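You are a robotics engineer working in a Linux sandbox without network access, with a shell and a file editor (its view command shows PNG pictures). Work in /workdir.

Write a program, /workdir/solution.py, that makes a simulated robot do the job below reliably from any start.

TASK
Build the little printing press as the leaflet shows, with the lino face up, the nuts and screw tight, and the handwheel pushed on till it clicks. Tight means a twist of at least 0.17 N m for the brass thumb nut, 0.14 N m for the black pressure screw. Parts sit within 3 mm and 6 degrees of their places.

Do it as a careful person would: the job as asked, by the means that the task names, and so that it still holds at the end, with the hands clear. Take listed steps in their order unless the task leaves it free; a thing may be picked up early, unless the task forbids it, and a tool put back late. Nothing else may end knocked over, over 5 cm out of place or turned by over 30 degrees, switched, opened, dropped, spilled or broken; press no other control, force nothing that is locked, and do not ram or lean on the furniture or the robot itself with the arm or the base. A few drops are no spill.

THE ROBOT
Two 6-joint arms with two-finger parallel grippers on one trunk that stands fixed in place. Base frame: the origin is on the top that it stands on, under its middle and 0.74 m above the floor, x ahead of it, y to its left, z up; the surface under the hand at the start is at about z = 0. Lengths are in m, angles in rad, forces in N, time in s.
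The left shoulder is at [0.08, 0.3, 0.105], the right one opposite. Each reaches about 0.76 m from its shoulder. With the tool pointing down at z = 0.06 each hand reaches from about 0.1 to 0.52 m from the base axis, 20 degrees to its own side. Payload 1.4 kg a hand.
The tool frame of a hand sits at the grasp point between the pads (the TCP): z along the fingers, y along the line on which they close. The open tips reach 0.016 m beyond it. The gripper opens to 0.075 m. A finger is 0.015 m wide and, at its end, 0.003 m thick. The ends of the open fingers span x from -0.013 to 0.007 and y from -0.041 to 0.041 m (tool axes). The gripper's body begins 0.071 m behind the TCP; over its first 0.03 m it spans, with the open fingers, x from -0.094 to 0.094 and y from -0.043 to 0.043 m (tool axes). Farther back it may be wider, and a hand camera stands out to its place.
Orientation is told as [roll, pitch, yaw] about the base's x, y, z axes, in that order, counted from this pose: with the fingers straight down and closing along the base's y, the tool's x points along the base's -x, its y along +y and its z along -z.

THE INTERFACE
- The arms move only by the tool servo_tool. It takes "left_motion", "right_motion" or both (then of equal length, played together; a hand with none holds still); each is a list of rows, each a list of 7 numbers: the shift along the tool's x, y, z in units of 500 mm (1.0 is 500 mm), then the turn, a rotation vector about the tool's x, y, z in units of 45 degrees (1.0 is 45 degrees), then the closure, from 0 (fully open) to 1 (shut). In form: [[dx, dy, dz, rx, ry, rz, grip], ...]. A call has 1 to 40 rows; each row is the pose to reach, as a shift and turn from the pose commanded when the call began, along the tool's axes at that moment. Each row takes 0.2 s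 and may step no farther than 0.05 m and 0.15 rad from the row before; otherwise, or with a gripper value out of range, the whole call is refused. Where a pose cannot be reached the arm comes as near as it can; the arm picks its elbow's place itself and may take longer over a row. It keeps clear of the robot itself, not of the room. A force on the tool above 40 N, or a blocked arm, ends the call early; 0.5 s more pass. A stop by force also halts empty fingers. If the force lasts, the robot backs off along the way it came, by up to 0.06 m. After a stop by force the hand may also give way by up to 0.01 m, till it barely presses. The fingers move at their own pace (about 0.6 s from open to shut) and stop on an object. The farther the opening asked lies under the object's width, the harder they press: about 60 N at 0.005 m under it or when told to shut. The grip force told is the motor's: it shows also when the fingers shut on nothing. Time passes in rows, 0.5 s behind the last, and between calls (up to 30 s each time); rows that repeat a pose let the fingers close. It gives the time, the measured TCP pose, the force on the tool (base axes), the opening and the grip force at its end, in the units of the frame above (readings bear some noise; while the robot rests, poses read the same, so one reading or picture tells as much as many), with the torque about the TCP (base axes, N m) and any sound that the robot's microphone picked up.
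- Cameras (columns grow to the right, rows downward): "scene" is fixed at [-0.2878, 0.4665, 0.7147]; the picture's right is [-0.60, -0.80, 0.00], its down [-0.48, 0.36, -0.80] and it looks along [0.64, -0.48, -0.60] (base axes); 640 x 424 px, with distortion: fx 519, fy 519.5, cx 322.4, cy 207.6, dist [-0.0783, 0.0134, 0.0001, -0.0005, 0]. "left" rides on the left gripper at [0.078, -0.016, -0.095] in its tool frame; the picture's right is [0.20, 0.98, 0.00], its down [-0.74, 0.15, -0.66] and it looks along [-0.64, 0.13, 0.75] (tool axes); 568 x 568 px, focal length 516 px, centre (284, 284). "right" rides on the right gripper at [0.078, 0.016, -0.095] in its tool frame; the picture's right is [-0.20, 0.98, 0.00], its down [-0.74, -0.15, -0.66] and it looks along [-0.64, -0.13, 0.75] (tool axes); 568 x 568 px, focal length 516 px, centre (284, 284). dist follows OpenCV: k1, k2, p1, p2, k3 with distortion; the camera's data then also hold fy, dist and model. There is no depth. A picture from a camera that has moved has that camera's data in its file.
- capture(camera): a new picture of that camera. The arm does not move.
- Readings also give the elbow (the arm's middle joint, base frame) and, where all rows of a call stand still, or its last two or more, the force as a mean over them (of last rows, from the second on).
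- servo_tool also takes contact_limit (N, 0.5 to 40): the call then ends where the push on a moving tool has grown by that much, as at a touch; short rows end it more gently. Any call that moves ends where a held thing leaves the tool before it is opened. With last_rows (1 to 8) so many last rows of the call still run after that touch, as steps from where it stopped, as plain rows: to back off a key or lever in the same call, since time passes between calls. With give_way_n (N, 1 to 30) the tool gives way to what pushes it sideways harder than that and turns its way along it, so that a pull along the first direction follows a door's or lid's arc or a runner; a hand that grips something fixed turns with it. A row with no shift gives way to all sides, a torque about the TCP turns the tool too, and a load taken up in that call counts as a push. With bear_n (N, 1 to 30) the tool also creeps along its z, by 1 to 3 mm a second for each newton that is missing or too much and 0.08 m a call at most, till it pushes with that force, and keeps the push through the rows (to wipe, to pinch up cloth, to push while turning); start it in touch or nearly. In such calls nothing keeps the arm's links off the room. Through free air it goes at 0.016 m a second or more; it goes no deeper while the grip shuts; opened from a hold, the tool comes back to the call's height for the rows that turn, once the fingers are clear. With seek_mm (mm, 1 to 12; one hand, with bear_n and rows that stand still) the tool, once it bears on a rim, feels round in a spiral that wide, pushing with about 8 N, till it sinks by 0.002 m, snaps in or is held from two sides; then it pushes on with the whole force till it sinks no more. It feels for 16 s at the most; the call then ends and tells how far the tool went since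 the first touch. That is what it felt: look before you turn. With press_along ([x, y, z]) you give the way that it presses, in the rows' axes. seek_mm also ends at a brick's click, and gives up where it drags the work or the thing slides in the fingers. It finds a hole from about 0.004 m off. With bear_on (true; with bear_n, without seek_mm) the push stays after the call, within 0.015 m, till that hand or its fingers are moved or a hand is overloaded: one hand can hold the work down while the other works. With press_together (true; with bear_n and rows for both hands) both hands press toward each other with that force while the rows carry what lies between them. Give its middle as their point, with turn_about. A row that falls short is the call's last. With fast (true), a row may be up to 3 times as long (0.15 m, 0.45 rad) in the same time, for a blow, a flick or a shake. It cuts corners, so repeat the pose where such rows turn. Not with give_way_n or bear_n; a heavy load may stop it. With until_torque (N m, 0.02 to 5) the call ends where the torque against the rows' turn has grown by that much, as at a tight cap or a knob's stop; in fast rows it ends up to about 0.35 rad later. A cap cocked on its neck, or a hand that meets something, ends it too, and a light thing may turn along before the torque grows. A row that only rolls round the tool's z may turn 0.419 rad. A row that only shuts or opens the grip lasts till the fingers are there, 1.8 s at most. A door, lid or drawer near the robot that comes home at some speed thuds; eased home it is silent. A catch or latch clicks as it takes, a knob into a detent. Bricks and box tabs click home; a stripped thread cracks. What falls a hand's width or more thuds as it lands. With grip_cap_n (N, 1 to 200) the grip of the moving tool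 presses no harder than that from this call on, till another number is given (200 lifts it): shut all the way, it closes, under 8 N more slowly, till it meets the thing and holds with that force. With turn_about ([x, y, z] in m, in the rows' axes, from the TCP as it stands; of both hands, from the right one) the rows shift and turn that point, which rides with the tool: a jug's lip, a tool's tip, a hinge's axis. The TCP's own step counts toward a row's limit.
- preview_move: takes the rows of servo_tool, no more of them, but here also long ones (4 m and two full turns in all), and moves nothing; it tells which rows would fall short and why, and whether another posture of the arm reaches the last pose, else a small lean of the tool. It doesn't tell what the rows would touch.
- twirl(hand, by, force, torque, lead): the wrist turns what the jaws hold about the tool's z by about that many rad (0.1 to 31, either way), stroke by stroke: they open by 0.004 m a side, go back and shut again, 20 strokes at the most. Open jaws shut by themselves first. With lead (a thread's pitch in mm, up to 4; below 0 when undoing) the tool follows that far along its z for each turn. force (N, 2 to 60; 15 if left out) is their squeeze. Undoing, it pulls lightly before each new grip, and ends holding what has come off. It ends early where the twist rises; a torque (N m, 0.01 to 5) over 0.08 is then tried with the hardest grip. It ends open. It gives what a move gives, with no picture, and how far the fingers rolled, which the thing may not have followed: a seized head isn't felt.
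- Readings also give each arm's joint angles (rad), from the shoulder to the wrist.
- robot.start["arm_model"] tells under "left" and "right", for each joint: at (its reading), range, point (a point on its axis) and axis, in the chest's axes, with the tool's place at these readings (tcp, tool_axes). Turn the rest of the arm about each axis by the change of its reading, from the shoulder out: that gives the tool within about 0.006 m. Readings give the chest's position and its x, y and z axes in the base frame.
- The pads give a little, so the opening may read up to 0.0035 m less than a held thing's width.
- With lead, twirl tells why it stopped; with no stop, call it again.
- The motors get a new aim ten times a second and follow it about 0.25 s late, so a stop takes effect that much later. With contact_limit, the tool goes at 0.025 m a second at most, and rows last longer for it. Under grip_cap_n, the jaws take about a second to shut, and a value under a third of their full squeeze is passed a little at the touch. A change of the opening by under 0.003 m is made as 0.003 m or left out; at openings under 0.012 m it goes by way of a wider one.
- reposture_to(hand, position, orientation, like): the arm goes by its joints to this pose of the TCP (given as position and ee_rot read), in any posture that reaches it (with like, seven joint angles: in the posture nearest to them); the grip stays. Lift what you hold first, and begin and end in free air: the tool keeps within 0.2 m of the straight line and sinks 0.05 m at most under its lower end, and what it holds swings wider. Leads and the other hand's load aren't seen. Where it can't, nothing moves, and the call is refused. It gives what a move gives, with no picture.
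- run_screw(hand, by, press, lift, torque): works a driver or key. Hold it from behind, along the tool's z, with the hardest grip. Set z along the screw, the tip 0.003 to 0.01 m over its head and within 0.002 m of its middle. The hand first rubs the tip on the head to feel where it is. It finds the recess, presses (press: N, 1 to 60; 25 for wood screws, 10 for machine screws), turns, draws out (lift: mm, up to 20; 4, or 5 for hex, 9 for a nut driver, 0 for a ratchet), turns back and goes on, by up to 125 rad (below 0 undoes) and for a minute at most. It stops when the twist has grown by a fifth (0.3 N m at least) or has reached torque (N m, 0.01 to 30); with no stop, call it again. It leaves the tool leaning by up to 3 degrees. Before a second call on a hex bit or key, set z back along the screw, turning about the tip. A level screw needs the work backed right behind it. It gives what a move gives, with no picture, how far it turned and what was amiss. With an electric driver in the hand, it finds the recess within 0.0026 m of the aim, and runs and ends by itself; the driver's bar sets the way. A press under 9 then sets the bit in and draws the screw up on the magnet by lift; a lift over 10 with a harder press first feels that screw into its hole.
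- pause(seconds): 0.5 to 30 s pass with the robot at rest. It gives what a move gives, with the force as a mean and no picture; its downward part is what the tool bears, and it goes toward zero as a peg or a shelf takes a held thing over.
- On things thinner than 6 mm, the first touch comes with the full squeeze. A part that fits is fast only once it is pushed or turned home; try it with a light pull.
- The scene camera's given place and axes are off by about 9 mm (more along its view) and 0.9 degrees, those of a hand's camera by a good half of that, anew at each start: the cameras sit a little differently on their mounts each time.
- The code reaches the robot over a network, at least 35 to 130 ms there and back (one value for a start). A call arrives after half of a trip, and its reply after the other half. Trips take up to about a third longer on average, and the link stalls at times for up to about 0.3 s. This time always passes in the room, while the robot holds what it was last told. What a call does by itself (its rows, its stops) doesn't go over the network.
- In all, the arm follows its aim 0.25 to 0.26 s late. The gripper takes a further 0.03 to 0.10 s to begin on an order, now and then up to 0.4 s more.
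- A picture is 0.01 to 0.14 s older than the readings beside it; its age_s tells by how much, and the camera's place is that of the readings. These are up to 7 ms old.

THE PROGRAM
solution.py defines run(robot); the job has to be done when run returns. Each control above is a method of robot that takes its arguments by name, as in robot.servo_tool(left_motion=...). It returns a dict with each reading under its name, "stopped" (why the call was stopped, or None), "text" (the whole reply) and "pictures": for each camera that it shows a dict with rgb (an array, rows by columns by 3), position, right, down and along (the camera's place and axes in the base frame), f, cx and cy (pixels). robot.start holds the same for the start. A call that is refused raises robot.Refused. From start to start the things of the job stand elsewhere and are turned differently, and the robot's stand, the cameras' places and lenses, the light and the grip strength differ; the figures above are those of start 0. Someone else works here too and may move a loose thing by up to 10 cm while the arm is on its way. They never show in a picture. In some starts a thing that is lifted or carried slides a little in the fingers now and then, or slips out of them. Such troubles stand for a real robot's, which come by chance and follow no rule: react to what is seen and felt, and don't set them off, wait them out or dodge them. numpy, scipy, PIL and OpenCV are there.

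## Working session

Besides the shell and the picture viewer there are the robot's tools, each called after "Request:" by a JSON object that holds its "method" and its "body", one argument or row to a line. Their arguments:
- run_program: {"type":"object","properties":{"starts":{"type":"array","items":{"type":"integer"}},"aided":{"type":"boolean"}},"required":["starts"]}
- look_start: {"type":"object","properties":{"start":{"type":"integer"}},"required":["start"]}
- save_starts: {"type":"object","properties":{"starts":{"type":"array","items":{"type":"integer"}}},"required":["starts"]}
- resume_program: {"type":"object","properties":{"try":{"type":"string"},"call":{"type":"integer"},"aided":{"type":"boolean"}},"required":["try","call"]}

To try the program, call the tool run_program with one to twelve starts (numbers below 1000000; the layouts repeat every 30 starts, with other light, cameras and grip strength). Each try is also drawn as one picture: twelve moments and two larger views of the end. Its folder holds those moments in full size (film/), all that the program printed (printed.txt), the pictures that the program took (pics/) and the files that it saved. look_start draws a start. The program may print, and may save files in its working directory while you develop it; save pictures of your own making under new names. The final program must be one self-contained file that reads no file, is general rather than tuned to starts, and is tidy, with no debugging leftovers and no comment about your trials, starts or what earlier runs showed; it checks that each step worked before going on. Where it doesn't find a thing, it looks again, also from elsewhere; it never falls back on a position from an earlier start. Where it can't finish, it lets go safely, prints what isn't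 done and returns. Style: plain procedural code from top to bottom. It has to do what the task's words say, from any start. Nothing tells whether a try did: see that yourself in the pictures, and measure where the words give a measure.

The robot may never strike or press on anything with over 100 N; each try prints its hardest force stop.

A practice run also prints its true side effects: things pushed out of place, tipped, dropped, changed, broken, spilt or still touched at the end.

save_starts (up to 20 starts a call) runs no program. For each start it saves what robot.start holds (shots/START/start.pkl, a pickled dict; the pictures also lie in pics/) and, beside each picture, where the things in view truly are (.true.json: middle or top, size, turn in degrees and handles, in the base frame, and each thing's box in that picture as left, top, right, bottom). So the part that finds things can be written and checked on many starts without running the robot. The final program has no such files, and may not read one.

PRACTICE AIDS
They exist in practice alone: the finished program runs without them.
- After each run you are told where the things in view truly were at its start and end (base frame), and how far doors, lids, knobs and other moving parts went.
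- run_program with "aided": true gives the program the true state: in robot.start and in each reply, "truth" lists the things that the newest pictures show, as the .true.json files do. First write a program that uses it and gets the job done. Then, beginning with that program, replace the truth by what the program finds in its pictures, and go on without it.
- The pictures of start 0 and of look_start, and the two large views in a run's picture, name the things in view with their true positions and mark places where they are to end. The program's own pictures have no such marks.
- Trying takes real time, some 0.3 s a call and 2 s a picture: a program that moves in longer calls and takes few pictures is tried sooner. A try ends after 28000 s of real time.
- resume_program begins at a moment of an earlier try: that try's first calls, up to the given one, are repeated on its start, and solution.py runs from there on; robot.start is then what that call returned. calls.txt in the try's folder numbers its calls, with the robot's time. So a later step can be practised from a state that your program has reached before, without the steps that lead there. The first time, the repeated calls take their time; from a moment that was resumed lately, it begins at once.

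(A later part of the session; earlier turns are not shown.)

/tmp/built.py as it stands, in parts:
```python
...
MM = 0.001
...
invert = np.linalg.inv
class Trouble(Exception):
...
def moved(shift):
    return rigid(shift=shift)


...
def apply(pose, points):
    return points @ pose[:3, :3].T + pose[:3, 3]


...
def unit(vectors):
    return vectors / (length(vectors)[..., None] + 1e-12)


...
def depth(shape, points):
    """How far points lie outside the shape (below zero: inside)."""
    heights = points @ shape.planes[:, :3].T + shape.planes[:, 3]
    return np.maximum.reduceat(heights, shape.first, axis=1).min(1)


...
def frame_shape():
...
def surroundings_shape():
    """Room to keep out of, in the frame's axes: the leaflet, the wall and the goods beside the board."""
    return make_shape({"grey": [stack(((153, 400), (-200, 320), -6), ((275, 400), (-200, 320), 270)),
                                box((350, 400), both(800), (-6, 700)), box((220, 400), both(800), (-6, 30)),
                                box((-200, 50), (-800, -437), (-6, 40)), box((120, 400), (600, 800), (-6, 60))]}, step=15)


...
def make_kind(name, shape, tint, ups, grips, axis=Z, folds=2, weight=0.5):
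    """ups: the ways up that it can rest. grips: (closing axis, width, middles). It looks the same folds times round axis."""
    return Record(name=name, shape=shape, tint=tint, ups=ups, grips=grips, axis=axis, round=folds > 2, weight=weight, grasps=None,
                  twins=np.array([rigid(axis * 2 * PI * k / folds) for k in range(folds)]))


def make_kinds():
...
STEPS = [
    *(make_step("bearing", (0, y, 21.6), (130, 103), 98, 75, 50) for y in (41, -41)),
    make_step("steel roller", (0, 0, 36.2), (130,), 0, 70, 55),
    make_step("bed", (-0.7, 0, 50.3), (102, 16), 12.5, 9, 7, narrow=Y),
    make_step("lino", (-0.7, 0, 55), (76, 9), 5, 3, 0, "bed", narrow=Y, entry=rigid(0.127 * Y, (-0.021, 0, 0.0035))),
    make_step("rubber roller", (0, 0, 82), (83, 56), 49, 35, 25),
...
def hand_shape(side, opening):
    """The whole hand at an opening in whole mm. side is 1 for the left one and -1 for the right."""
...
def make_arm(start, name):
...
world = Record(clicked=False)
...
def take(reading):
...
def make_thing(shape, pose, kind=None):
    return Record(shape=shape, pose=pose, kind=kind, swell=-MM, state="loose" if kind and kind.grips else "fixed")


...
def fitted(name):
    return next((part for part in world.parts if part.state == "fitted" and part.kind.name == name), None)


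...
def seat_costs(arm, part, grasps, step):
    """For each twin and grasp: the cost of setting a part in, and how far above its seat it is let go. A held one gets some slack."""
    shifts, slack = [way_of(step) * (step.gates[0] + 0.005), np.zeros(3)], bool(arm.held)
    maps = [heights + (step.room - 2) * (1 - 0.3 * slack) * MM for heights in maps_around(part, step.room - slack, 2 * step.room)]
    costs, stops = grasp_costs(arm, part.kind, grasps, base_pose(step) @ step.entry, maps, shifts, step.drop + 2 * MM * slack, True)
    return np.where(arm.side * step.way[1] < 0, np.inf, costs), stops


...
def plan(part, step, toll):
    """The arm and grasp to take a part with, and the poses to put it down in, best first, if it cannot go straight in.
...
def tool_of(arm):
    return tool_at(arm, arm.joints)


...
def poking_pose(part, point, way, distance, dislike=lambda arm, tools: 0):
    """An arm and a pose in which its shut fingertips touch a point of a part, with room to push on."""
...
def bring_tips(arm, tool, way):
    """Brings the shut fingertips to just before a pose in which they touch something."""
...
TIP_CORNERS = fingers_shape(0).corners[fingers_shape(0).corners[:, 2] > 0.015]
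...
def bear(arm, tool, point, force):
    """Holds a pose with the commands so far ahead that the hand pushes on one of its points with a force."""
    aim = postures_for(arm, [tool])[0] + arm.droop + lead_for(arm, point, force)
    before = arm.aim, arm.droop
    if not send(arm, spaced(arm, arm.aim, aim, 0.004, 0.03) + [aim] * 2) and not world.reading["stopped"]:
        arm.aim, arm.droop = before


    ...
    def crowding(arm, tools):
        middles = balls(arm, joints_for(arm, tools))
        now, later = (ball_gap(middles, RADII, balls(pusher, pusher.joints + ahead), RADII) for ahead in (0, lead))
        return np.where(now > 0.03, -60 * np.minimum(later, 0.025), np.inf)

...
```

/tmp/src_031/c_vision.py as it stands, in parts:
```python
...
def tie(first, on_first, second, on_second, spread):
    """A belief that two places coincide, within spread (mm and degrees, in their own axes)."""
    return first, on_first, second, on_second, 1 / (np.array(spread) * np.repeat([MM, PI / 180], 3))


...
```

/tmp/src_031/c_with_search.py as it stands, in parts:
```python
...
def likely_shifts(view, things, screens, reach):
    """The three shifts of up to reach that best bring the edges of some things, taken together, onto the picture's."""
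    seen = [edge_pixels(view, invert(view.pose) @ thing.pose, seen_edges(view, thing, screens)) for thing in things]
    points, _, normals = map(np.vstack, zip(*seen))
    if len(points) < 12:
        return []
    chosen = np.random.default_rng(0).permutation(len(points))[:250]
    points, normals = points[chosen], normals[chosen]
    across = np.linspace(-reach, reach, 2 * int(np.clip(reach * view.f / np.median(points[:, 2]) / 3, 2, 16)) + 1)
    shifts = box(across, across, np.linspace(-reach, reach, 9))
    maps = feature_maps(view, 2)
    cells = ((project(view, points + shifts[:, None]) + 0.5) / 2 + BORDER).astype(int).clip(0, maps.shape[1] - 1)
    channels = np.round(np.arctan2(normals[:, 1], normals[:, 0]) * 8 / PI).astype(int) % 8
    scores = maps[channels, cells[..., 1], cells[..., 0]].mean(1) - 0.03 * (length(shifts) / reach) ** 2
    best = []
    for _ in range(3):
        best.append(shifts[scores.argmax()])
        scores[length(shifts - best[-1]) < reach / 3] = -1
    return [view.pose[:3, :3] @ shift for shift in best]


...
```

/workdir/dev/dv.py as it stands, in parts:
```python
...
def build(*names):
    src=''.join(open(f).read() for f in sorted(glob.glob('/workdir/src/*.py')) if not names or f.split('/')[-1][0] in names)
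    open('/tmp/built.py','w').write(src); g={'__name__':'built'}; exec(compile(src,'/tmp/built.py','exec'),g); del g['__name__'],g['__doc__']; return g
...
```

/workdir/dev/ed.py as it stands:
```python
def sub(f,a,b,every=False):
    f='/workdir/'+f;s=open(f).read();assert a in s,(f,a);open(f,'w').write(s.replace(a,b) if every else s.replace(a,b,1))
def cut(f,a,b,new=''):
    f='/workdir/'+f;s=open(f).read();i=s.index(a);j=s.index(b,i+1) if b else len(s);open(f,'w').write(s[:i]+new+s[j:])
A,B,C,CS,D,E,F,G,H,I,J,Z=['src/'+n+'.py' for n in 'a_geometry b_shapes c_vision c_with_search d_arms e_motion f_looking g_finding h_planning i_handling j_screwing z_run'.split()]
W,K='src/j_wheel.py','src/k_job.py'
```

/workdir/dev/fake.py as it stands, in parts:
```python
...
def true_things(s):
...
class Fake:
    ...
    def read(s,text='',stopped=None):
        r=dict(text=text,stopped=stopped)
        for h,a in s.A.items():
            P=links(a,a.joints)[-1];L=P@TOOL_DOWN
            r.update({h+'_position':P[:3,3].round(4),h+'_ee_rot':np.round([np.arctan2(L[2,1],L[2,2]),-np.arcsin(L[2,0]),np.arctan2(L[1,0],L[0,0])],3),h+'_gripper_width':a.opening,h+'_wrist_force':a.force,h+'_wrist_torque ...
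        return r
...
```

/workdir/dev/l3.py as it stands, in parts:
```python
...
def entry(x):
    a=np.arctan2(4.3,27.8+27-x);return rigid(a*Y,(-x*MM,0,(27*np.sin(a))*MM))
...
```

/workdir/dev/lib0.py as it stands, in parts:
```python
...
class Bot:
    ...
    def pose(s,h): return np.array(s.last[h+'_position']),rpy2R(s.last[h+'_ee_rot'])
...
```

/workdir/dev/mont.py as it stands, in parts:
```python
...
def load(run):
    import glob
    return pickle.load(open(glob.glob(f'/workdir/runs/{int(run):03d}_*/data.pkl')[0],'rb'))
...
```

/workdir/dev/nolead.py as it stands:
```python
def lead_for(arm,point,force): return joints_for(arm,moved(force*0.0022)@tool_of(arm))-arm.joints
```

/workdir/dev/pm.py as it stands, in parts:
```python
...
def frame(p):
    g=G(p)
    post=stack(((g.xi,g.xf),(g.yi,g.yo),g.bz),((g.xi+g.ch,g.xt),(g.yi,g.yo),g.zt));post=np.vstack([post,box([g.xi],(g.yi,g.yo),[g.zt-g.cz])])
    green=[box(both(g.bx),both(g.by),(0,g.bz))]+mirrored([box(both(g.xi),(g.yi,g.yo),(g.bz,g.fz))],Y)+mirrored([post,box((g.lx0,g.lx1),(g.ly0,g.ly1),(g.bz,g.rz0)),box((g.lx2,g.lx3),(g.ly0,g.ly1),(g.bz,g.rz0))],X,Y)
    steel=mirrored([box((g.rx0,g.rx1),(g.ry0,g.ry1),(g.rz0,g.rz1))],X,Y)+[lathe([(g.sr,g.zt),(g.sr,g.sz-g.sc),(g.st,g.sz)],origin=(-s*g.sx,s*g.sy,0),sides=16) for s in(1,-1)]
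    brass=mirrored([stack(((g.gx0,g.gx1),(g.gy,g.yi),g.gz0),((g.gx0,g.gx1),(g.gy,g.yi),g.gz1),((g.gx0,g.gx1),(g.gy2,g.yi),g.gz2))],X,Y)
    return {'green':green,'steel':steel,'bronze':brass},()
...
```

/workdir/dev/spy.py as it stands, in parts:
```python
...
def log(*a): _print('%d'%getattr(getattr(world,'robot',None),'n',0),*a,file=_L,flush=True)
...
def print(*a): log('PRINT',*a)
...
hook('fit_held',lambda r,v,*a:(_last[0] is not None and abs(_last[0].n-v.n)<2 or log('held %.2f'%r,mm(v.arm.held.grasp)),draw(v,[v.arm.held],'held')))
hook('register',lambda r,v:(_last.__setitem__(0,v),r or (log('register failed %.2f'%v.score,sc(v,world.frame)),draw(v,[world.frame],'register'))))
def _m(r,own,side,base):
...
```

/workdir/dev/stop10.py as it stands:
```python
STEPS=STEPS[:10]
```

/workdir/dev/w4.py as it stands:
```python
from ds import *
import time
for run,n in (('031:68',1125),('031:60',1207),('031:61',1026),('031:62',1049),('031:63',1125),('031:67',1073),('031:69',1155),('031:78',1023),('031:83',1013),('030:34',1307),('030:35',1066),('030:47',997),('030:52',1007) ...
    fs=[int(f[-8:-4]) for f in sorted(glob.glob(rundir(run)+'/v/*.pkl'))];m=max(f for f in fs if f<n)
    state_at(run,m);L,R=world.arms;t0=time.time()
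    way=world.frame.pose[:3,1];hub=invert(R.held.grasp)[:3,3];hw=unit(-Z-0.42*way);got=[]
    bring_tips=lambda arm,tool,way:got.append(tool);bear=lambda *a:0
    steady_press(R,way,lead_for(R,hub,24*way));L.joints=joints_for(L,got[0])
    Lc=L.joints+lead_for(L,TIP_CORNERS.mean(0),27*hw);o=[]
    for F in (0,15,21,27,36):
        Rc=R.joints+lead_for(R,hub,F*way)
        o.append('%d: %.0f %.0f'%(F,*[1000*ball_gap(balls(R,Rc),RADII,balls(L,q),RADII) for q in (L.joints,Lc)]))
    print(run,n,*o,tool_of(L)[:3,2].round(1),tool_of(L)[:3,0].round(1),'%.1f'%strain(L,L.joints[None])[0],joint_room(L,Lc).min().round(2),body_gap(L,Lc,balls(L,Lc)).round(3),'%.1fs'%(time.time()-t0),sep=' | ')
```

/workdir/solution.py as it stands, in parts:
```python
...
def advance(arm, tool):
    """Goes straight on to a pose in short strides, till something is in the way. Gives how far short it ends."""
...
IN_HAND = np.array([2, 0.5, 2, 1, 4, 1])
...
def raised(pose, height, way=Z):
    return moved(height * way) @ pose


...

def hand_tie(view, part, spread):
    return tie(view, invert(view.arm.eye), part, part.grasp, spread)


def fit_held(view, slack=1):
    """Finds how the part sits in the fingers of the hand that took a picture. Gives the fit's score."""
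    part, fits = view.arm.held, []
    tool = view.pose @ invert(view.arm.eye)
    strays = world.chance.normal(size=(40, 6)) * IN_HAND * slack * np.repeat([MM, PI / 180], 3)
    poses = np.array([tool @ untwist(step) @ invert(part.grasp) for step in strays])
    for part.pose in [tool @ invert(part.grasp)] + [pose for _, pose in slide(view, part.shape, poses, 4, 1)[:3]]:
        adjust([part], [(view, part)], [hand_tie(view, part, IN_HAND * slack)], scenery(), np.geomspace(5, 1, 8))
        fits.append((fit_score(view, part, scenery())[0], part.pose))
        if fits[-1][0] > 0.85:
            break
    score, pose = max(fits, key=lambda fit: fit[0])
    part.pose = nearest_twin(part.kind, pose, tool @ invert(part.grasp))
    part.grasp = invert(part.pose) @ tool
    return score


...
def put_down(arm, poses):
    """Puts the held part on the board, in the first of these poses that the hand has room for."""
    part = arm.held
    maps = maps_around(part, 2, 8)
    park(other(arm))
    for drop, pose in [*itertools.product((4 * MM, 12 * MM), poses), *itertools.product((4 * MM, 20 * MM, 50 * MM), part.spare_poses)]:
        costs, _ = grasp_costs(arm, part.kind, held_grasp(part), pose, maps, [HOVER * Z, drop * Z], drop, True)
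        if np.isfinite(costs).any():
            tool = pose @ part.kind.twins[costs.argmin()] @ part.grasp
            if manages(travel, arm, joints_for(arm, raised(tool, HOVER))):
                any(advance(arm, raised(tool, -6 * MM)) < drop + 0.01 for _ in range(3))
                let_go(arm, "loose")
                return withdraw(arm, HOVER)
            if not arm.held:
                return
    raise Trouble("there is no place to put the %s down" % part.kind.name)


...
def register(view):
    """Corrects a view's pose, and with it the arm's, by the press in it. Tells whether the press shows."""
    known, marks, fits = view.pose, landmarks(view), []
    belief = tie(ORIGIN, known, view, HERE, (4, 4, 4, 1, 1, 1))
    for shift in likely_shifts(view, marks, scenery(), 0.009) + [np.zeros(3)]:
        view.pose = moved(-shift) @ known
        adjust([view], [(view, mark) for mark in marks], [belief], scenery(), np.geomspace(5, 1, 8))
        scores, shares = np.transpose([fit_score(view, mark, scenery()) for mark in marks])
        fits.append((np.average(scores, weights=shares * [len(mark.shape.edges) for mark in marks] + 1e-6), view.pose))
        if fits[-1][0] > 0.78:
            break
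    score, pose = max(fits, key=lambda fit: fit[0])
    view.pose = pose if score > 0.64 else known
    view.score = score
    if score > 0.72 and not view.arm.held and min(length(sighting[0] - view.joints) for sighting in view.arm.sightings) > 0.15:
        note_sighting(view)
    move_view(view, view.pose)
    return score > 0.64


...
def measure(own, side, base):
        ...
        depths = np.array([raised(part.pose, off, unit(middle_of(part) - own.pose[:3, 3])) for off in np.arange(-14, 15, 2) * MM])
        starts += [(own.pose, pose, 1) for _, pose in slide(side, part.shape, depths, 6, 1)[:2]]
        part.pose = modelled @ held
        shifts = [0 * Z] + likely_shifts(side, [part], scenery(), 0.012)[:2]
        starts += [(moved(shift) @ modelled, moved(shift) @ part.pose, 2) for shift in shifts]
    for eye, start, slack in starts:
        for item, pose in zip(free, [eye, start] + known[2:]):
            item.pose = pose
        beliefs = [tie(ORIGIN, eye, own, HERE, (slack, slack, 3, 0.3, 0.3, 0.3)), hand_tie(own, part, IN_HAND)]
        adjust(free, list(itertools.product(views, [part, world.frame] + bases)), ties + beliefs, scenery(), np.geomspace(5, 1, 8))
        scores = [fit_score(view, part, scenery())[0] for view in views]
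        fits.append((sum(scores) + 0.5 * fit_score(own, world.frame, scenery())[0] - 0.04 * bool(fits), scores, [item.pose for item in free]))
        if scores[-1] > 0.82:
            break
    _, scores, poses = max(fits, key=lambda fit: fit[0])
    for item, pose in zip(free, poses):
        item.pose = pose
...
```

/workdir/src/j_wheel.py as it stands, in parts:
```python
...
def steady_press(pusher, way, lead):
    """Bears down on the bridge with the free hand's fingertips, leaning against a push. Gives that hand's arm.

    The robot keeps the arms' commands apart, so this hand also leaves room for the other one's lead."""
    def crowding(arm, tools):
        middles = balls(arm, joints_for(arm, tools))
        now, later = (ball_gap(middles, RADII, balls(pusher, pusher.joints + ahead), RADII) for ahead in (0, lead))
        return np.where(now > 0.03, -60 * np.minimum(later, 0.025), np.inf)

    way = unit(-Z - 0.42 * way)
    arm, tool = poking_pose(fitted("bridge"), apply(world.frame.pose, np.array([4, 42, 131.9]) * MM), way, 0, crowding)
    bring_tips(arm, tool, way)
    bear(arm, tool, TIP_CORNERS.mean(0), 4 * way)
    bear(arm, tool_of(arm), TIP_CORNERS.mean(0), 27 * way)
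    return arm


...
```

```bash
cd /workdir/dev; export OMP_NUM_THREADS=1 OPENBLAS_NUM_THREADS=1; sed -i 's/^    bring_tips=lambda arm,tool,way:got.append(tool);bear=lambda \*a:0/    steady_press.__globals__.update(bring_tips=lambda arm,tool,way:got.append(tool),bear=lambda *a:0)/' w4.py; python w4.py
```

```text
031:68 | 1125 | 0: 43 105 | 15: 35 71 | 21: 30 50 | 27: 16 31 | 36: -13 10 | [ 0.3 -0.8 -0.4] | [-0.4  0.3 -0.9] | 0.1 | 0.64 | 0.116 | 3.4s
031:60 | 1207 | 0: 42 92 | 15: 34 66 | 21: 29 46 | 27: 19 28 | 36: -8 9 | [ 0.3 -0.8 -0.5] | [-0.4  0.4 -0.8] | 0.0 | 0.82 | 0.119 | 0.5s
031:61 | 1026 | 0: 30 67 | 15: 27 53 | 21: 27 39 | 27: 16 25 | 36: -15 -1 | [ 0.2 -0.5 -0.8] | [-0.3 -0.8  0.5] | 0.2 | 0.24 | 0.153 | 0.5s
031:62 | 1049 | 0: 37 37 | 15: 34 29 | 21: 32 27 | 27: 13 11 | 36: -19 -19 | [ 0.  -0.6 -0.8] | [-0.1 -0.8  0.6] | 0.3 | 0.18 | 0.131 | 0.5s
031:63 | 1125 | 0: 43 75 | 15: 38 46 | 21: 40 33 | 27: 37 22 | 36: 13 1 | [ 0.2 -0.4 -0.9] | [-0.9 -0.5  0.1] | 0.0 | 0.56 | 0.163 | 1.8s
031:67 | 1073 | 0: 41 80 | 15: 36 63 | 21: 38 48 | 27: 32 37 | 36: 3 16 | [ 0.2 -0.4 -0.9] | [-0.6 -0.8  0.3] | 0.0 | 0.51 | 0.171 | 0.4s
031:69 | 1155 | 0: 86 87 | 15: 48 47 | 21: 25 39 | 27: 9 17 | 36: 22 -16 | [ 0.2 -0.7 -0.7] | [-0.5 -0.7  0.5] | 0.2 | 0.47 | 0.14 | 0.5s
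031:78 | 1023 | 0: 41 77 | 15: 29 49 | 21: 28 30 | 27: 17 12 | 36: -13 -15 | [ 0.1 -0.5 -0.9] | [-0.6 -0.7  0.4] | 0.1 | 0.59 | 0.165 | 0.5s
031:83 | 1013 | 0: 85 78 | 15: 43 42 | 21: 14 17 | 27: 4 -5 | 36: 16 11 | [-0.  -0.7 -0.7] | [-0.2 -0.7  0.7] | 0.3 | 0.54 | 0.13 | 1.5s
030:34 | 1307 | 0: 42 109 | 15: 29 87 | 21: 29 67 | 27: 17 48 | 36: -10 26 | [ 0.5 -0.8 -0.5] | [ 0.   0.5 -0.9] | 0.0 | 0.59 | 0.05 | 0.4s
030:35 | 1066 | 0: 31 -13 | 15: 33 -4 | 21: 32 8 | 27: 16 -6 | 36: -10 -27 | [ 0.2 -0.4 -0.9] | [-0.6 -0.8  0.3] | 0.1 | 0.35 | 0.143 | 2.0s
030:47 | 997 | 0: 81 63 | 15: 38 19 | 21: 12 13 | 27: 4 -16 | 36: 18 -19 | [ 0.  -0.6 -0.8] | [-0.6 -0.6  0.5] | 0.1 | 0.53 | 0.147 | 2.2s
030:52 | 1007 | 0: 48 56 | 15: 30 49 | 21: 27 32 | 27: 20 16 | 36: -3 -5 | [ 0.4 -0.6 -0.7] | [-0.4  0.6 -0.7] | 0.0 | 0.86 | 0.137 | 1.9s
```

```bash
cd /workdir/dev; export OMP_NUM_THREADS=1 OPENBLAS_NUM_THREADS=1; python - <<'E'
from ed import *
sub(W,"-60 * np.minimum(later, 0.025)","-40 * np.minimum(later, 0.015) - 2 * tools[:, :3, 2] @ down")
sub(W,'''    def crowding(arm, tools):''','''    down = unit(-Z - 0.42 * way)

    def dislike(arm, tools):''')
cut(W,'''    way = unit(-Z - 0.42 * way)
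    arm, tool''','''    return arm
''','''    arm, tool = poking_pose(fitted("bridge"), apply(world.frame.pose, np.array([4, 42, 131.9]) * MM), down, 0, dislike)
    bring_tips(arm, tool, down)
    bear(arm, tool, TIP_CORNERS.mean(0), 4 * down)
    bear(arm, tool_of(arm), TIP_CORNERS.mean(0), 27 * down)
''')
E
python w4.py
```

```text
031:68 | 1125 | 0: 33 5 | 15: 31 9 | 21: 26 16 | 27: 10 -1 | 36: -16 -25 | [-0.2 -0.6 -0.7] | [-0.1 -0.7  0.7] | 0.4 | 0.14 | 0.122 | 2.4s
031:60 | 1207 | 0: 35 73 | 15: 16 46 | 21: 17 25 | 27: 13 7 | 36: -7 -12 | [ 0.3 -0.7 -0.6] | [ 0.3  0.7 -0.6] | 0.0 | 0.86 | 0.137 | 0.5s
031:61 | 1026 | 0: 30 67 | 15: 27 53 | 21: 27 39 | 27: 16 25 | 36: -15 -1 | [ 0.2 -0.5 -0.8] | [-0.3 -0.8  0.5] | 0.2 | 0.24 | 0.153 | 0.4s
031:62 | 1049 | 0: 33 66 | 15: 25 44 | 21: 22 28 | 27: 12 12 | 36: -21 -14 | [ 0.2 -0.5 -0.8] | [-0.3 -0.8  0.5] | 0.2 | 0.29 | 0.144 | 0.4s
031:63 | 1125 | 0: 56 70 | 15: 53 61 | 21: 49 50 | 27: 39 37 | 36: 18 13 | [ 0.2 -0.4 -0.9] | [-0.6 -0.8  0.3] | 0.0 | 0.46 | 0.156 | 2.1s
031:67 | 1073 | 0: 41 80 | 15: 36 63 | 21: 38 48 | 27: 32 37 | 36: 3 16 | [ 0.2 -0.4 -0.9] | [-0.6 -0.8  0.3] | 0.0 | 0.51 | 0.171 | 0.5s
031:69 | 1155 | 0: 82 64 | 15: 42 19 | 21: 20 10 | 27: 3 3 | 36: 11 -35 | [ 0.1 -0.5 -0.9] | [-0.5 -0.8  0.4] | 0.1 | 0.45 | 0.164 | 0.5s
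031:78 | 1023 | 0: 41 60 | 15: 25 40 | 21: 18 21 | 27: 15 -0 | 36: -15 -27 | [ 0.1 -0.4 -0.9] | [-0.5 -0.8  0.3] | 0.0 | 0.47 | 0.181 | 0.5s
031:83 | 1013 | 0: 79 58 | 15: 36 5 | 21: 9 -5 | 27: -4 -15 | 36: 1 -25 | [ 0.1 -0.5 -0.9] | [-0.5 -0.8  0.4] | 0.1 | 0.5 | 0.168 | 0.5s
030:34 | 1307 | 0: 32 79 | 15: 12 62 | 21: 12 49 | 27: 9 28 | 36: -7 -2 | [ 0.3 -0.7 -0.6] | [ 0.3  0.7 -0.7] | 0.0 | 0.73 | 0.101 | 0.5s
030:35 | 1066 | 0: 34 8 | 15: 35 -2 | 21: 23 9 | 27: 16 2 | 36: -2 -7 | [ 0.1 -0.5 -0.8] | [-0.8 -0.5  0.3] | 0.1 | 0.45 | 0.137 | 0.5s
030:47 | 997 | 0: 78 46 | 15: 37 0 | 21: 9 -3 | 27: -0 -28 | 36: 1 -20 | [ 0.1 -0.5 -0.9] | [-0.5 -0.8  0.4] | 0.1 | 0.51 | 0.159 | 1.3s
030:52 | 1007 | 0: 30 60 | 15: 16 37 | 21: 15 25 | 27: 7 12 | 36: -15 -8 | [ 0.3 -0.4 -0.9] | [-0.8 -0.6  0. ] | 0.0 | 0.62 | 0.167 | 0.5s
```

```bash
cd /workdir/dev; export OMP_NUM_THREADS=1 OPENBLAS_NUM_THREADS=1; timeout 570 python p9.py 0,3,8,9,23,25
```

```text
0 [ 38. -13.] L5/52/13 R3/38/8 R7/23/48 R4/45/0 LR1/38/0 R2/23/2 R3/22/0 R3/15/2 L2/45/0 R2/38/0 R2/15/0 R1/23/0 L3/90/0 R2/21/0 69s
3 [38. -8.] L4/38/16 R3/38/8 R7/23/48 L4/38/0 L4/38/0 R2/23/2 L2/38/1 R2/22/0 L2/38/0 R1/30/0 R2/30/0 R1/23/0 L1/38/0 R2/21/0 35s
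8 [38. -8.] LR3/38/16 R3/38/8 R7/23/48 L4/38/0 LR1/38/0 R2/23/2 R2/38/1 R2/30/3 L2/38/0 R1/30/0 R1/23/0 R1/23/0 L1/90/0 R2/21/0 51s
9 [33.  2.] R4/45/11 L3/30/4 L6/30/48 LL3/22/0 LR1/38/0 R2/23/2 L2/22/0 L2/30/1 L2/15/0 R1/30/0 R1/23/0 R1/30/0 L1/75/0 RR2/47/0 65s
23 [38.  7.] L3/30/17 L4/23/16 L6/30/48 L3/30/0 R1/38/0 L2/23/2 L2/22/0 L2/30/1 L2/23/0 R1/38/0 R2/38/0 R1/30/0 L1/68/0 RR2/47/0 45s
25 [38.  7.] LL3/52/13 R3/38/8 L6/30/48 L3/30/0 L1/38/0 L2/23/2 L2/22/0 L2/22/0 L2/23/0 R1/38/0 R3/38/0 R1/30/0 LL1/60/0 RR2/47/0 54s
```

```bash
cd /workdir/dev; export OMP_NUM_THREADS=1 OPENBLAS_NUM_THREADS=1; cat > p12.py <<'E'
from fake import *
G=build();globals().update(G);K=make_kinds();FR=make_kind('frame',frame_shape(),'green',[Z],[]);SUR=surroundings_shape()
for s in map(int,sys.argv[1].split(',')):
        st=pickle.load(open(f'/workdir/shots/{s}/start.pkl','rb'));world.arms=[make_arm(st,h) for h in('left','right')];take(st);F,P=true_things(s);t0=time.time();world.failures=[];G["doubt"]=lambda p:0
        world.frame=make_thing(FR.shape,F,FR);world.fixtures=[world.frame,make_thing(BOARD,F),make_thing(SUR,F)];world.parts=[make_thing(K[p.kind.name].shape,p.pose,K[p.kind.name]) for p in P]
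        for step in STEPS:
            k=K[step.name];p=[p for p in world.parts if p.kind is k and p.state=='loose'][0];w=''
            if step.name in sys.argv[2].split(','):
              for it in range(5):
                try: arm,g,downs=plan(p,step,2.5+it)
                except Trouble: w+='NONE';break
                w+=arm.name[0].upper()+'(w%d %.1f)'%(g.width,g.cost)
                if downs: p.pose=downs[0];continue
                one=Record(poses=g.pose[None],widths=[g.width],openings=[g.opening]);c,d=seat_costs(arm,p,one,step);t=c[:,0].argmin();T=moved(d[t,0]*Z)@step.entry@k.twins[t]@g.pose
                pts=apply(T,hand_shape(arm.side,int(g.width+7)).hull_points);far=hand_shape(arm.side,int(g.width+7)).hull_points[:,2]<-0.02
                dd=np.min([depth(q.shape,apply(invert(q.pose)@F,pts)) for q in [world.frame]+[q for q in world.parts if q is not p]],0)
                w+=' gap near %.1f far %.1f z%s'%(dd[~far].min()*1000,dd[far].min()*1000,T[:3,2].round(1))+str(T[:3,0].round(1))
                break
              print(s,step.name,(F[:2,3]*100).round(),w,flush=True)
            p.state='fitted';p.step=step;p.pose=F@step.seat
E
timeout 570 python p12.py 3,8,4,6,10,11,12,13,14,15,17,20 lino
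```

```text
3 lino [38. -8.] L(w44 4.2) gap near 2.8 far 7.6 z[ 0.6 -0.  -0.8][-0.8  0.  -0.6]
8 lino [38. -8.] L(w54 4.2)R(w44 1.1) gap near 2.8 far 7.6 z[ 0.6 -0.  -0.8][-0.8  0.  -0.6]
4 lino [33. -3.] L(w44 1.6) gap near 3.8 far 7.8 z[ 0.3 -0.  -1. ][ 1.  -0.   0.3]
6 lino [33. -8.] L(w44 2.1) gap near 4.3 far 12.0 z[ 0.4 -0.  -0.9][ 0.9 -0.   0.4]
10 lino [ 33. -13.] L(w54 4.2)R(w44 1.2) gap near 2.8 far 7.6 z[ 0.6 -0.  -0.8][-0.8  0.  -0.6]
11 lino [ 38. -13.] L(w44 4.2) gap near 3.8 far 11.6 z[ 0.5 -0.  -0.9][ 0.9 -0.   0.5]
12 lino [38. -3.] L(w54 5.2)L(w44 1.3) gap near 2.8 far 7.6 z[ 0.6 -0.  -0.8][-0.8  0.  -0.6]
13 lino [ 38. -13.] R(w44 1.4) gap near 2.8 far 7.6 z[ 0.6 -0.  -0.8][-0.8  0.  -0.6]
14 lino [33. -8.] L(w44 2.2) gap near 3.8 far 7.8 z[ 0.3 -0.  -1. ][ 1.  -0.   0.3]
15 lino [ 38. -13.] L(w44 2.6) gap near 4.4 far 16.1 z[ 0.5 -0.  -0.9][ 0.9 -0.   0.5]
17 lino [38.  2.] R(w44 2.0) gap near 2.8 far 7.6 z[ 0.6 -0.  -0.8][-0.8  0.  -0.6]
20 lino [ 38. -13.] L(w54 4.1)R(w44 1.1) gap near 2.8 far 7.6 z[ 0.6 -0.  -0.8][-0.8  0.  -0.6]
```

```bash
cd /workdir/dev; export OMP_NUM_THREADS=1 OPENBLAS_NUM_THREADS=1; cat mk.py w.py sm; ./sm 031 | cut -c1-420; W=150 ./lg 031:60 96 125 "plan|PRINT|examine"
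```

```text
import sys,glob
src=''.join(open(f).read() for f in sorted(glob.glob('/workdir/src/*.py')))
for f in sys.argv[1:]: src+='\n\n'+open('/workdir/dev/'+f).read()
open('/workdir/solution.py','w').write(src)
# whole run with checkpoints; a step that needs too many calls ends the run
_run=_o['run'];_k=[0];BUDGET=420
def fit_part(step):
    world.robot.stop_at=world.robot.n+BUDGET+200*bool(step.twist);_o['fit_part'](step);checkpoint('s%d'%next(k for k,s in enumerate(STEPS) if s is step))
    world.robot.stop_at=9999
def survey():
    checkpoint('cal');_o['survey']();checkpoint('survey')
    for p in world.parts: log(p.kind.name,'%.2f'%p.credit,(middle_of(p)-world.frame.pose[:3,3])*1000)
def _resume(robot):
    global begin,survey,STEPS
    if RESUME:
        def begin(r): restore(r,RESUME[0])
        def survey(): pass
        f=fit_part
        globals()['fit_part']=lambda step: f(step) if RESUME[1]<=next(k for k,s in enumerate(STEPS) if s is step)<STOP else None
    _run(robot)
def print(*a):
    if a and isinstance(a[0],Exception) and not isinstance(a[0],Trouble): log(''.join(_tb.format_exception(a[0])))
    log('PRINT',*a)
    if str(a[0]).startswith(('Not done','The press is')): _print(*a)
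RESUME=None;STOP=14;LIMIT=8000
run=saved(_resume)
#!/bin/bash
# sm RUN : summary of troubles
for d in /workdir/runs/$1_start${2:-*}; do echo "== ${d##*_}"; grep -aE "PRINT|checkpoint|STOPPED|Error" $d/log.txt | grep -av "torque grew\|held thing left" | awk '/checkpoint/{printf "%s:%s ", $3,$1; next}{n=$1; $1="";$2=""; m=substr($0,3,70); if(m==last){printf "+%s ",n}else{printf "\n   %s %s ",n,m}; last=m}' | sed 's/ the / /g'; echo; done
== start60
cal:33 survey:96 
   100 there is no way to take bearing s0:138 s1:214 s2:244 s3:276 s4:339 s5:372 s6:419 s7:451 s8:479 s9:515 
   522 nut is not where it was seen s10:689 s11:854 
   857 there is no way to take screw 
   872 right arm is too short 
   885 fingers did not close well on screw +899 
   914 fingers do not get round screw +925 +936 
   940 there is no way to take screw +950 
   964 left arm finds no free way 
   980 fingers did not close well on screw s12:1158 s13:1213 
   1218 The press is built. 
== start61
cal:33 survey:67 s0:105 s1:143 s2:178 s3:212 
   219 lino is not where it was seen s4:304 s5:345 s6:375 s7:405 s8:434 s9:463 s10:638 s11:805 s12:988 s13:1032 
   1037 The press is built. 
== start62
cal:34 survey:71 s0:107 s1:145 s2:176 s3:210 s4:291 s5:329 s6:359 s7:398 s8:427 s9:457 s10:631 s11:810 s12:993 s13:1055 
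   1060 The press is built. 
== start63
cal:33 survey:71 s0:108 s1:147 s2:176 s3:211 
   323 lino does not go in s4:380 s5:415 s6:449 s7:484 s8:517 s9:550 s10:731 s11:906 s12:1083 s13:1131 
   1136 The press is built. 
== start67
cal:32 survey:76 s0:111 s1:149 s2:179 s3:216 s4:302 s5:339 s6:388 s7:439 s8:468 s9:498 s10:683 s11:852 s12:1036 s13:1079 
   1084 The press is built. 
== start68
cal:33 survey:67 s0:119 s1:158 s2:192 s3:222 
   321 lino does not go in s4:371 s5:411 s6:447 s7:479 s8:509 s9:542 s10:722 s11:897 s12:1082 s13:1219 
   1225 The press is built. 
== start69
cal:33 survey:92 s0:132 s1:172 s2:219 s3:251 s4:317 s5:361 s6:400 s7:433 s8:463 s9:494 s10:661 s11:836 s12:1012 
   1041 handwheel is not where it was seen +1050 +1061 +1072 +1082 +1093 +1105 +1114 s13:1162 
   1167 The press is built. 
== start78
cal:35 survey:86 s0:120 s1:158 s2:193 s3:227 s4:295 s5:329 s6:363 s7:394 s8:427 s9:458 s10:628 s11:803 s12:981 s13:1029 
   1034 The press is built. 
== start83
cal:33 survey:73 s0:108 s1:143 s2:182 s3:220 s4:269 s5:304 s6:335 s7:367 s8:398 s9:429 s10:589 s11:780 s12:950 s13:1020 
   1025 The press is built. 
== start85
cal:32 survey:66 s0:107 s1:146 s2:182 s3:219 s4:289 s5:328 s6:359 s7:390 s8:419 s9:449 
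   461 nut does not sit well in fingers s10:629 s11:808 s12:1009 
   1019 fingers do not get round handwheel 
   1254 handwheel could not be fitted 
   1255 Not done: fit handwheel 
96 examine bearing 1.21 0.88/0.90/0.71 [-148 -13.2 -4.6 0.7 1.1 0.7]
96 examine bearing 0.00 0.49/0.62/0.26 [-75.3 4.2 1.5 0.8 0.4 100.3]
96 examine bearing 0.00 0.27/0.81/0.13 [-10.4 62.8 27 83.5 -56.8 86.9]
100 examine bearing 1.28 0.88/0.86/0.85 [-149.9 -4.2 0.7 0.5 0.2 3.2]
100 PRINT there is no way to take the bearing
102 examine bearing 1.31 0.97/1.00/0.73 [-148.5 -5.2 1 0.4 0.3 3.4]
102 plan bearing right cost 3.4 w 18 [-13.3 0 35.5 0 142.5 -0] 0
```

```bash
cd /workdir/dev; export OMP_NUM_THREADS=1 OPENBLAS_NUM_THREADS=1; python - <<'E'
from ed import *
sub(I,"def fit_held(view, slack=1):","def fit_held(view):")
sub(I,"* IN_HAND * slack * np.repeat","* IN_HAND * np.repeat")
sub(I,"hand_tie(view, part, IN_HAND * slack)","hand_tie(view, part)")
sub(I,"hand_tie(own, part, IN_HAND)","hand_tie(own, part)")
sub(I,'''def hand_tie(view, part, spread):
    return tie(view, invert(view.arm.eye), part, part.grasp, spread)''','''def hand_tie(view, part):
    """A belief that a part sits in the fingers about as it was taken."""
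    return tie(view, invert(view.arm.eye), part, part.grasp, IN_HAND)''')
sub(I,'''                any(advance(arm, raised(tool, -6 * MM)) < drop + 0.01 for _ in range(3))
''','''                for _ in range(3):
                    if advance(arm, raised(tool, -6 * MM)) < drop + 0.01:
                        break
''')
sub(I,"    view.score = score\n","")
sub('dev/spy.py',"log('register failed %.2f'%v.score,","log('register failed',")
open('mk.py','w').write('''import sys,glob,re
src=''.join(open(f).read() for f in sorted(glob.glob('/workdir/src/*.py')))
if len(sys.argv)<2:
    src=re.sub(r'(?m)^ *log\\(.*\\n','',src);assert ', cost=totals.min()' in src;src=src.replace(', cost=totals.min()','')
for f in sys.argv[1:]: src+='\\n\\n'+open('/workdir/dev/'+f).read()
open('/workdir/solution.py','w').write(src)
''')
E
cat ../src/c_vision.py; sed -n 60,150p ../src/c_with_search.py
```

```text
# ---------------------------------------------------------------- pictures

def make_view(shot, pose):
    """A picture with its camera's pose. The image is scaled so that its grain is about one."""
    rgb = shot["rgb"].astype(np.float32)
    image = np.sqrt(cv2.GaussianBlur(rgb, (0, 0), 0.7) + 4)
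    grain = np.median(length(image[:, 2:] - image[:, :-2]))
    return Record(rgb=rgb, image=image / max(grain, 0.05), pose=pose, f=shot["f"], size=np.array(rgb.shape[1::-1]),
                  centre=np.array([shot["cx"], shot["cy"]]) - 0.5, white=np.median(rgb, axis=(0, 1)),
                  screens=[], balls=np.zeros((0, 4)), maps={}, blurred={})


def project(view, points):
    """Pixels of points that are given in the camera's axes."""
    return points[..., :2] / np.maximum(points[..., 2:], 1e-3) * view.f + view.centre


def look_up(image, pixels):
    pixels = pixels.astype(np.float32).reshape(len(pixels), -1, 2)
    return cv2.remap(image, pixels[..., 0], pixels[..., 1], cv2.INTER_LINEAR, borderMode=cv2.BORDER_REPLICATE)


def outline(shape, eye):
    """The edge samples that an eye sees on the shape alone."""
    towards = eye - shape.edges[:, :3]
    one, two = (np.sum(towards * shape.edges[:, k:k + 3], axis=1) > 0 for k in (6, 9))
    edges = shape.edges[(one ^ two) | (one & two & shape.sharp)]
    return edges[~hidden(shape, eye, edges[:, :3])]


def facing_skin(shape, eye):
    index = np.nonzero(np.sum(unit(eye - shape.skin[:, :3]) * shape.skin[:, 3:], axis=1) > 0.15)[0]
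    return index[~hidden(shape, eye, shape.skin[index, :3])]


def in_sight(view, thing, points, screens):
    """Which points of a thing lie in the picture and behind none of the screens."""
    placed = apply(thing.pose, points)
    local = apply(invert(view.pose), placed)
    pixels = project(view, local)
    clear = (pixels > 4).all(1) & (pixels < view.size - 5).all(1) & (local[:, 2] > 0.02)
    eye = view.pose[:3, 3]
    rays, reach = unit(placed - eye), length(placed - eye)[:, None]
    ahead = rays @ (view.balls[:, :3] - eye).T
    clear &= ~((length(view.balls[:, :3] - eye) ** 2 - ahead ** 2 < view.balls[:, 3] ** 2) & (ahead > 0) & (ahead < reach)).any(1)
    for screen in screens:
        middle = apply(screen.pose, screen.shape.centre) - eye
        near = clear & (middle @ middle - (rays @ middle) ** 2 < (screen.shape.radius + 2 * MM) ** 2)
        if screen is not thing and near.any():
            back = invert(screen.pose)
            clear[near] = ~hidden(screen.shape, apply(back, eye), apply(back, placed[near]), screen.swell)
    return clear


def screens_of(view, things):
    """What may hide something in a view: the given things, and the hands as they stood then."""
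    return list(things) + [Record(shape=shape, pose=view.pose @ pose, swell=swell) for shape, pose, swell in view.screens]


def edge_pixels(view, relative, edges):
    """Camera points, pixels and image normals of edge samples."""
    points = apply(relative, edges[:, :3])
    pixels = project(view, points)
    along = unit(project(view, points + 0.1 * MM * edges[:, 3:6] @ relative[:3, :3].T) - pixels)
    return points, pixels, along[:, ::-1] * [1, -1]


def seen_edges(view, thing, things):
    edges = outline(thing.shape, apply(invert(thing.pose), view.pose[:3, 3]))
    return edges[in_sight(view, thing, edges[:, :3], screens_of(view, things))]


def coarseness(view, shape, points):
    """How many pixels a shape's knurls span in a picture."""
    return int(np.clip(shape.rough * view.f / points[:, 2].mean() + 0.5, 1, 4))


def match_edges(view, pixels, normals, width, coarse):
    """For each sample: the offset to the likeliest edge across it, in units of coarse pixels, and how good that edge is."""
    if coarse not in view.blurred:
        view.blurred[coarse] = cv2.GaussianBlur(view.image, (0, 0), 0.01 + 0.7 * np.sqrt(coarse ** 2 - 1))
    reach = int(max(3, 2.5 * width))
    offsets = np.arange(-reach - 1, reach + 1.01, 0.5)
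    line = pixels[:, None] + offsets[:, None] * normals[:, None] * coarse
    aside = normals[:, None, ::-1] * [coarse, -coarse]
    strands = [look_up(view.blurred[coarse], line + k * aside) for k in (-2, 0, 2)]
    profile = sum(strands) / 3
    across = length(profile[:, 3:-1] - profile[:, 1:-3])
    along = length((strands[2] - strands[0])[:, 2:-2]) / 4
    offsets = offsets[2:-2]
    peak = np.zeros_like(across)
    peak[:, 1:-1] = (across[:, 1:-1] > across[:, :-2]) & (across[:, 1:-1] >= across[:, 2:])
    worth = peak * across ** 2 / (across ** 2 + 2 + 2 * along ** 2) * np.exp(-0.5 * (offsets / width) ** 2)
    best, rows = worth.argmax(1).clip(1, len(offsets) - 2), np.arange(len(pixels))
    a, b, c = (across[rows, best + k] for k in (-1, 0, 1))
    return offsets[best] + 0.25 * np.clip((a - c) / np.minimum(a - 2 * b + c, -1e-6), -2, 2), worth[rows, best]


def tie(first, on_first, second, on_second, spread):
    """A belief that two places coincide, within spread (mm and degrees, in their own axes)."""
    return first, on_first, second, on_second, 1 / (np.array(spread) * np.repeat([MM, PI / 180], 3))


def adjust(free, sights, ties, things, widths):
    """Moves the free views and things till the edges of all sights (view, thing) lie on the pictures' edges.

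    Gives the covariance of the first of them, in its own axes."""
    place = {id(item): slice(6 * k, 6 * k + 6) for k, item in enumerate(free)}

    def spread_out(*parts):
        rows = np.zeros((len(parts[0][1]), 6 * len(free)))
        for item, columns in parts:
            if id(item) in place:
                rows[:, place[id(item)]] += columns
        return rows

    for round_, width in enumerate(widths):
        if round_ % 2 == 0:
            samples = [seen_edges(view, thing, things) for view, thing in sights]
        slopes, misses, worths = [np.zeros((0, 6 * len(free)))], [[]], [[]]
        for (view, thing), edges in zip(sights, samples):
            if len(edges) < 6:
                continue
            relative = invert(view.pose) @ thing.pose
            points, pixels, normals = edge_pixels(view, relative, edges)
            coarse = coarseness(view, thing.shape, points)
            miss, worth = match_edges(view, pixels, normals, width, coarse)
            pull = np.c_[normals, -np.sum(normals * points[:, :2], axis=1) / points[:, 2]] * view.f / coarse / points[:, 2:]
            own = pull @ relative[:3, :3]
            slopes.append(spread_out((thing, np.c_[own, np.cross(edges[:, :3], own)]),
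                                     (view, -np.c_[pull, np.cross(points, pull)])))
            misses.append(miss)
            worths.append(worth / max(1, width / 1.5) ** 2)
        slopes, misses, worths = np.vstack(slopes), np.concatenate(misses), np.concatenate(worths)
        stiffness, drive = np.eye(6 * len(free)) * 1e-3, np.zeros(6 * len(free))
        for first, on_first, second, on_second, weights in ties:
            rows = weights[:, None] * spread_out((first, -adjoint(invert(on_first))), (second, adjoint(invert(on_second))))
            stiffness += rows.T @ rows
            drive -= rows.T @ (weights * twist(invert(first.pose @ on_first) @ second.pose @ on_second))
        step = np.zeros(6 * len(free))
        for _ in range(4):
            weighted = slopes.T * (worths / (1 + ((misses - slopes @ step) / (0.5 * width)) ** 2))
            step = np.linalg.solve(weighted @ slopes + stiffness, weighted @ misses + drive)
        for item in free:
            item.pose = item.pose @ untwist(step[place[id(item)]])
    return invert(weighted @ slopes + stiffness)[:6, :6]


def fit_score(view, thing, things):
    """How well the picture bears out a thing's edges, most of all its silhouette, and the share of them in sight."""
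    eye = apply(invert(thing.pose), view.pose[:3, 3])
    whole = outline(thing.shape, eye)
    edges = whole[in_sight(view, thing, whole[:, :3], screens_of(view, things))]
    if len(edges) < 12:
        return 0, 0
    points, pixels, normals = edge_pixels(view, invert(view.pose) @ thing.pose, edges)
    misses, worths = match_edges(view, pixels, normals, 3, coarseness(view, thing.shape, points))
    hits = worths * (np.abs(misses) < 1.2)
    rim = np.prod([np.sum((eye - edges[:, :3]) * edges[:, k:k + 3], axis=1) for k in (6, 9)], axis=0) < 0
    present = np.average(np.minimum(hits / 0.5, 1), weights=0.3 + rim)
    return 0.4 * hits.sum() / (worths.sum() + 0.1) + 0.6 * present, len(edges) / len(whole)
def features(shape, eye):
    """A sample of the edges and skin that show from about this eye: points, edge directions and tint channels."""
    way = eye - shape.centre
    key = (*np.round(unit(way) * 8), length(way) < 4 * shape.radius)
    if key not in shape.outlines:
        chance = np.random.default_rng(0)
        edges, skin = outline(shape, eye), facing_skin(shape, eye)
        edges, skin = edges[np.resize(chance.permutation(len(edges)), 72)], np.resize(chance.permutation(skin), 24)
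        shape.outlines[key] = (np.vstack([edges[:, :3], shape.skin[skin, :3]]), edges[:, 3:6],
                               [8 + TINTS.index(tint) for tint in shape.tint[skin]])
    return shape.outlines[key]


def slide(view, shape, poses, reach, coarsest=3):
    """Shifts each pose by up to reach pixels to where it fits the picture best. Gives (score, pose), best first."""
    relative = invert(view.pose) @ poses
    middles = apply_all(relative, shape.centre[None])[:, 0]
    shrink = 2 ** int(np.clip(np.log2(shape.radius * view.f / length(middles[0]) / 13), 1, coarsest))
    points, directions, tints = map(np.array, zip(*[features(shape, invert(pose)[:3, 3]) for pose in relative]))
    pixels = project(view, apply_all(relative, points))
    along = project(view, apply_all(relative, points[:, :72] + 0.1 * MM * directions)) - pixels[:, :72]
    channels = np.hstack([np.round(np.arctan2(along[..., 1], along[..., 0]) * 8 / PI + 4).astype(int) % 8, tints])
    maps, reach = feature_maps(view, shrink), int(reach / shrink) + 1
    windows = np.lib.stride_tricks.sliding_window_view(maps, (2 * reach + 1,) * 2, axis=(1, 2))
    corners = (((pixels + 0.5) / shrink).astype(int) + BORDER - reach).clip(0, np.array(windows.shape[2:0:-1]) - 1)
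    found = []
    for pose, middle, channel, corner in zip(relative, middles, channels, corners):
        scores = windows[channel, corner[:, 1], corner[:, 0]].mean(0)
        shift = np.array(np.unravel_index(scores.argmax(), scores.shape))[::-1] - reach
        ray = np.append(middle[:2] / middle[2] + shift * shrink / view.f, 1)
        found.append((scores.max(), view.pose @ rigid(np.cross(unit(middle), unit(ray))) @ pose))
    return sorted(found, key=lambda entry: -entry[0])


def likely_shifts(view, things, screens, reach):
    """The three shifts of up to reach that best bring the edges of some things, taken together, onto the picture's."""
    seen = [edge_pixels(view, invert(view.pose) @ thing.pose, seen_edges(view, thing, screens)) for thing in things]
    points, _, normals = map(np.vstack, zip(*seen))
    if len(points) < 12:
        return []
    chosen = np.random.default_rng(0).permutation(len(points))[:250]
    points, normals = points[chosen], normals[chosen]
    across = np.linspace(-reach, reach, 2 * int(np.clip(reach * view.f / np.median(points[:, 2]) / 3, 2, 16)) + 1)
    shifts = box(across, across, np.linspace(-reach, reach, 9))
    maps = feature_maps(view, 2)
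    cells = ((project(view, points + shifts[:, None]) + 0.5) / 2 + BORDER).astype(int).clip(0, maps.shape[1] - 1)
    channels = np.round(np.arctan2(normals[:, 1], normals[:, 0]) * 8 / PI).astype(int) % 8
    scores = maps[channels, cells[..., 1], cells[..., 0]].mean(1) - 0.03 * (length(shifts) / reach) ** 2
    best = []
    for _ in range(3):
        best.append(shifts[scores.argmax()])
        scores[length(shifts - best[-1]) < reach / 3] = -1
    return [view.pose[:3, :3] @ shift for shift in best]


def resting(shape, up, height=0):
    """The pose of a shape that rests this way up, with its middle over the origin."""
    pose = rigid(unit(np.cross(up, Z) + 1e-6 * X) * angle_between(up, Z)) @ moved(-shape.centre)
    return moved((height - apply(pose, shape.corners)[:, 2].min()) * Z) @ pose


def rest_poses(kind, ups, step=10):
    """The different looking poses of a kind on a level top."""
    poses = []
    for up in ups:
        upright = abs(up @ kind.axis) > 0.99
        turns = np.arange(0, 360 / len(kind.twins) if upright else 360, 360 if upright and kind.round else step)
        poses += list(spin(2, np.radians(turns)) @ resting(kind.shape, up))
    return np.array(poses)


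def search(view, kind, height, wanted):
    """Likely poses of a kind on a top at this height, at the places that are wanted. Gives (score, pose), best first."""
    found = []
    poses, eye = rest_poses(kind, kind.ups), view.pose[:3, 3]
    fitting = feature_maps(view, 4)[8 + TINTS.index(kind.tint), BORDER:, BORDER:]
    for pixel in itertools.product(range(55, view.size[0], 92), range(55, 400, 92)):
        ray = view.pose[:3, :3] @ np.append((pixel - view.centre) / view.f, 1)
        place = eye + ray * (eye[2] - height - kind.shape.centre[2]) / max(-ray[2], 0.01)
        column, row = np.array(pixel) // 4
        if wanted(place) and (fitting[max(row - 14, 0):row + 14, max(column - 14, 0):column + 14] > 0.45).sum() > 8:
            found += slide(view, kind.shape, moved((*place[:2], height)) @ poses, 52)[:3]
    return sorted(found, key=lambda entry: -entry[0])
```

```bash
mkdir -p /tmp/w; cd /tmp/w; export OMP_NUM_THREADS=1 OPENBLAS_NUM_THREADS=1; time python /workdir/dev/fake.py 9 spy.py w.py stop10.py nolead.py 2>&1 | tail -12 | cut -c1-200; grep -E "PRINT|checkpoint|Error" log.txt | tail -20
```

```text
  !! 98 left hand hits frame by 4.4
  !! 99 left bearing hits frame by 2.3
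  !! 187 left hand hits screw by 3.2
  !! 205 left bed hits frame by 2.0
  !! 236 left lino hits bed by 2.1
  !! 250 left hand hits lino by 2.6
  !! 283 right rubber roller hits frame by 2.1
  !! 283 right rubber roller hits lino by 2.0
  !! 400 right bridge hits frame by 2.3
The press is built.
real 162 s cpu 157 s calls 411
rows 3360 pictures 125
32 checkpoint cal sim 0 real 24
69 checkpoint survey sim 0 real 59
106 checkpoint s0 sim 0 real 70
145 checkpoint s1 sim 0 real 78
178 checkpoint s2 sim 0 real 91
209 checkpoint s3 sim 0 real 100
254 checkpoint s4 sim 0 real 114
287 checkpoint s5 sim 0 real 128
316 checkpoint s6 sim 0 real 135
346 checkpoint s7 sim 0 real 143
376 checkpoint s8 sim 0 real 151
406 checkpoint s9 sim 0 real 160
411 PRINT The press is built.
real	2m42.752s
user	2m26.268s
sys	0m11.889s
```

```bash
cd /workdir; python dev/mk.py spy.py w.py; cp -r src /tmp/src_032
```

```text
(no output)
```

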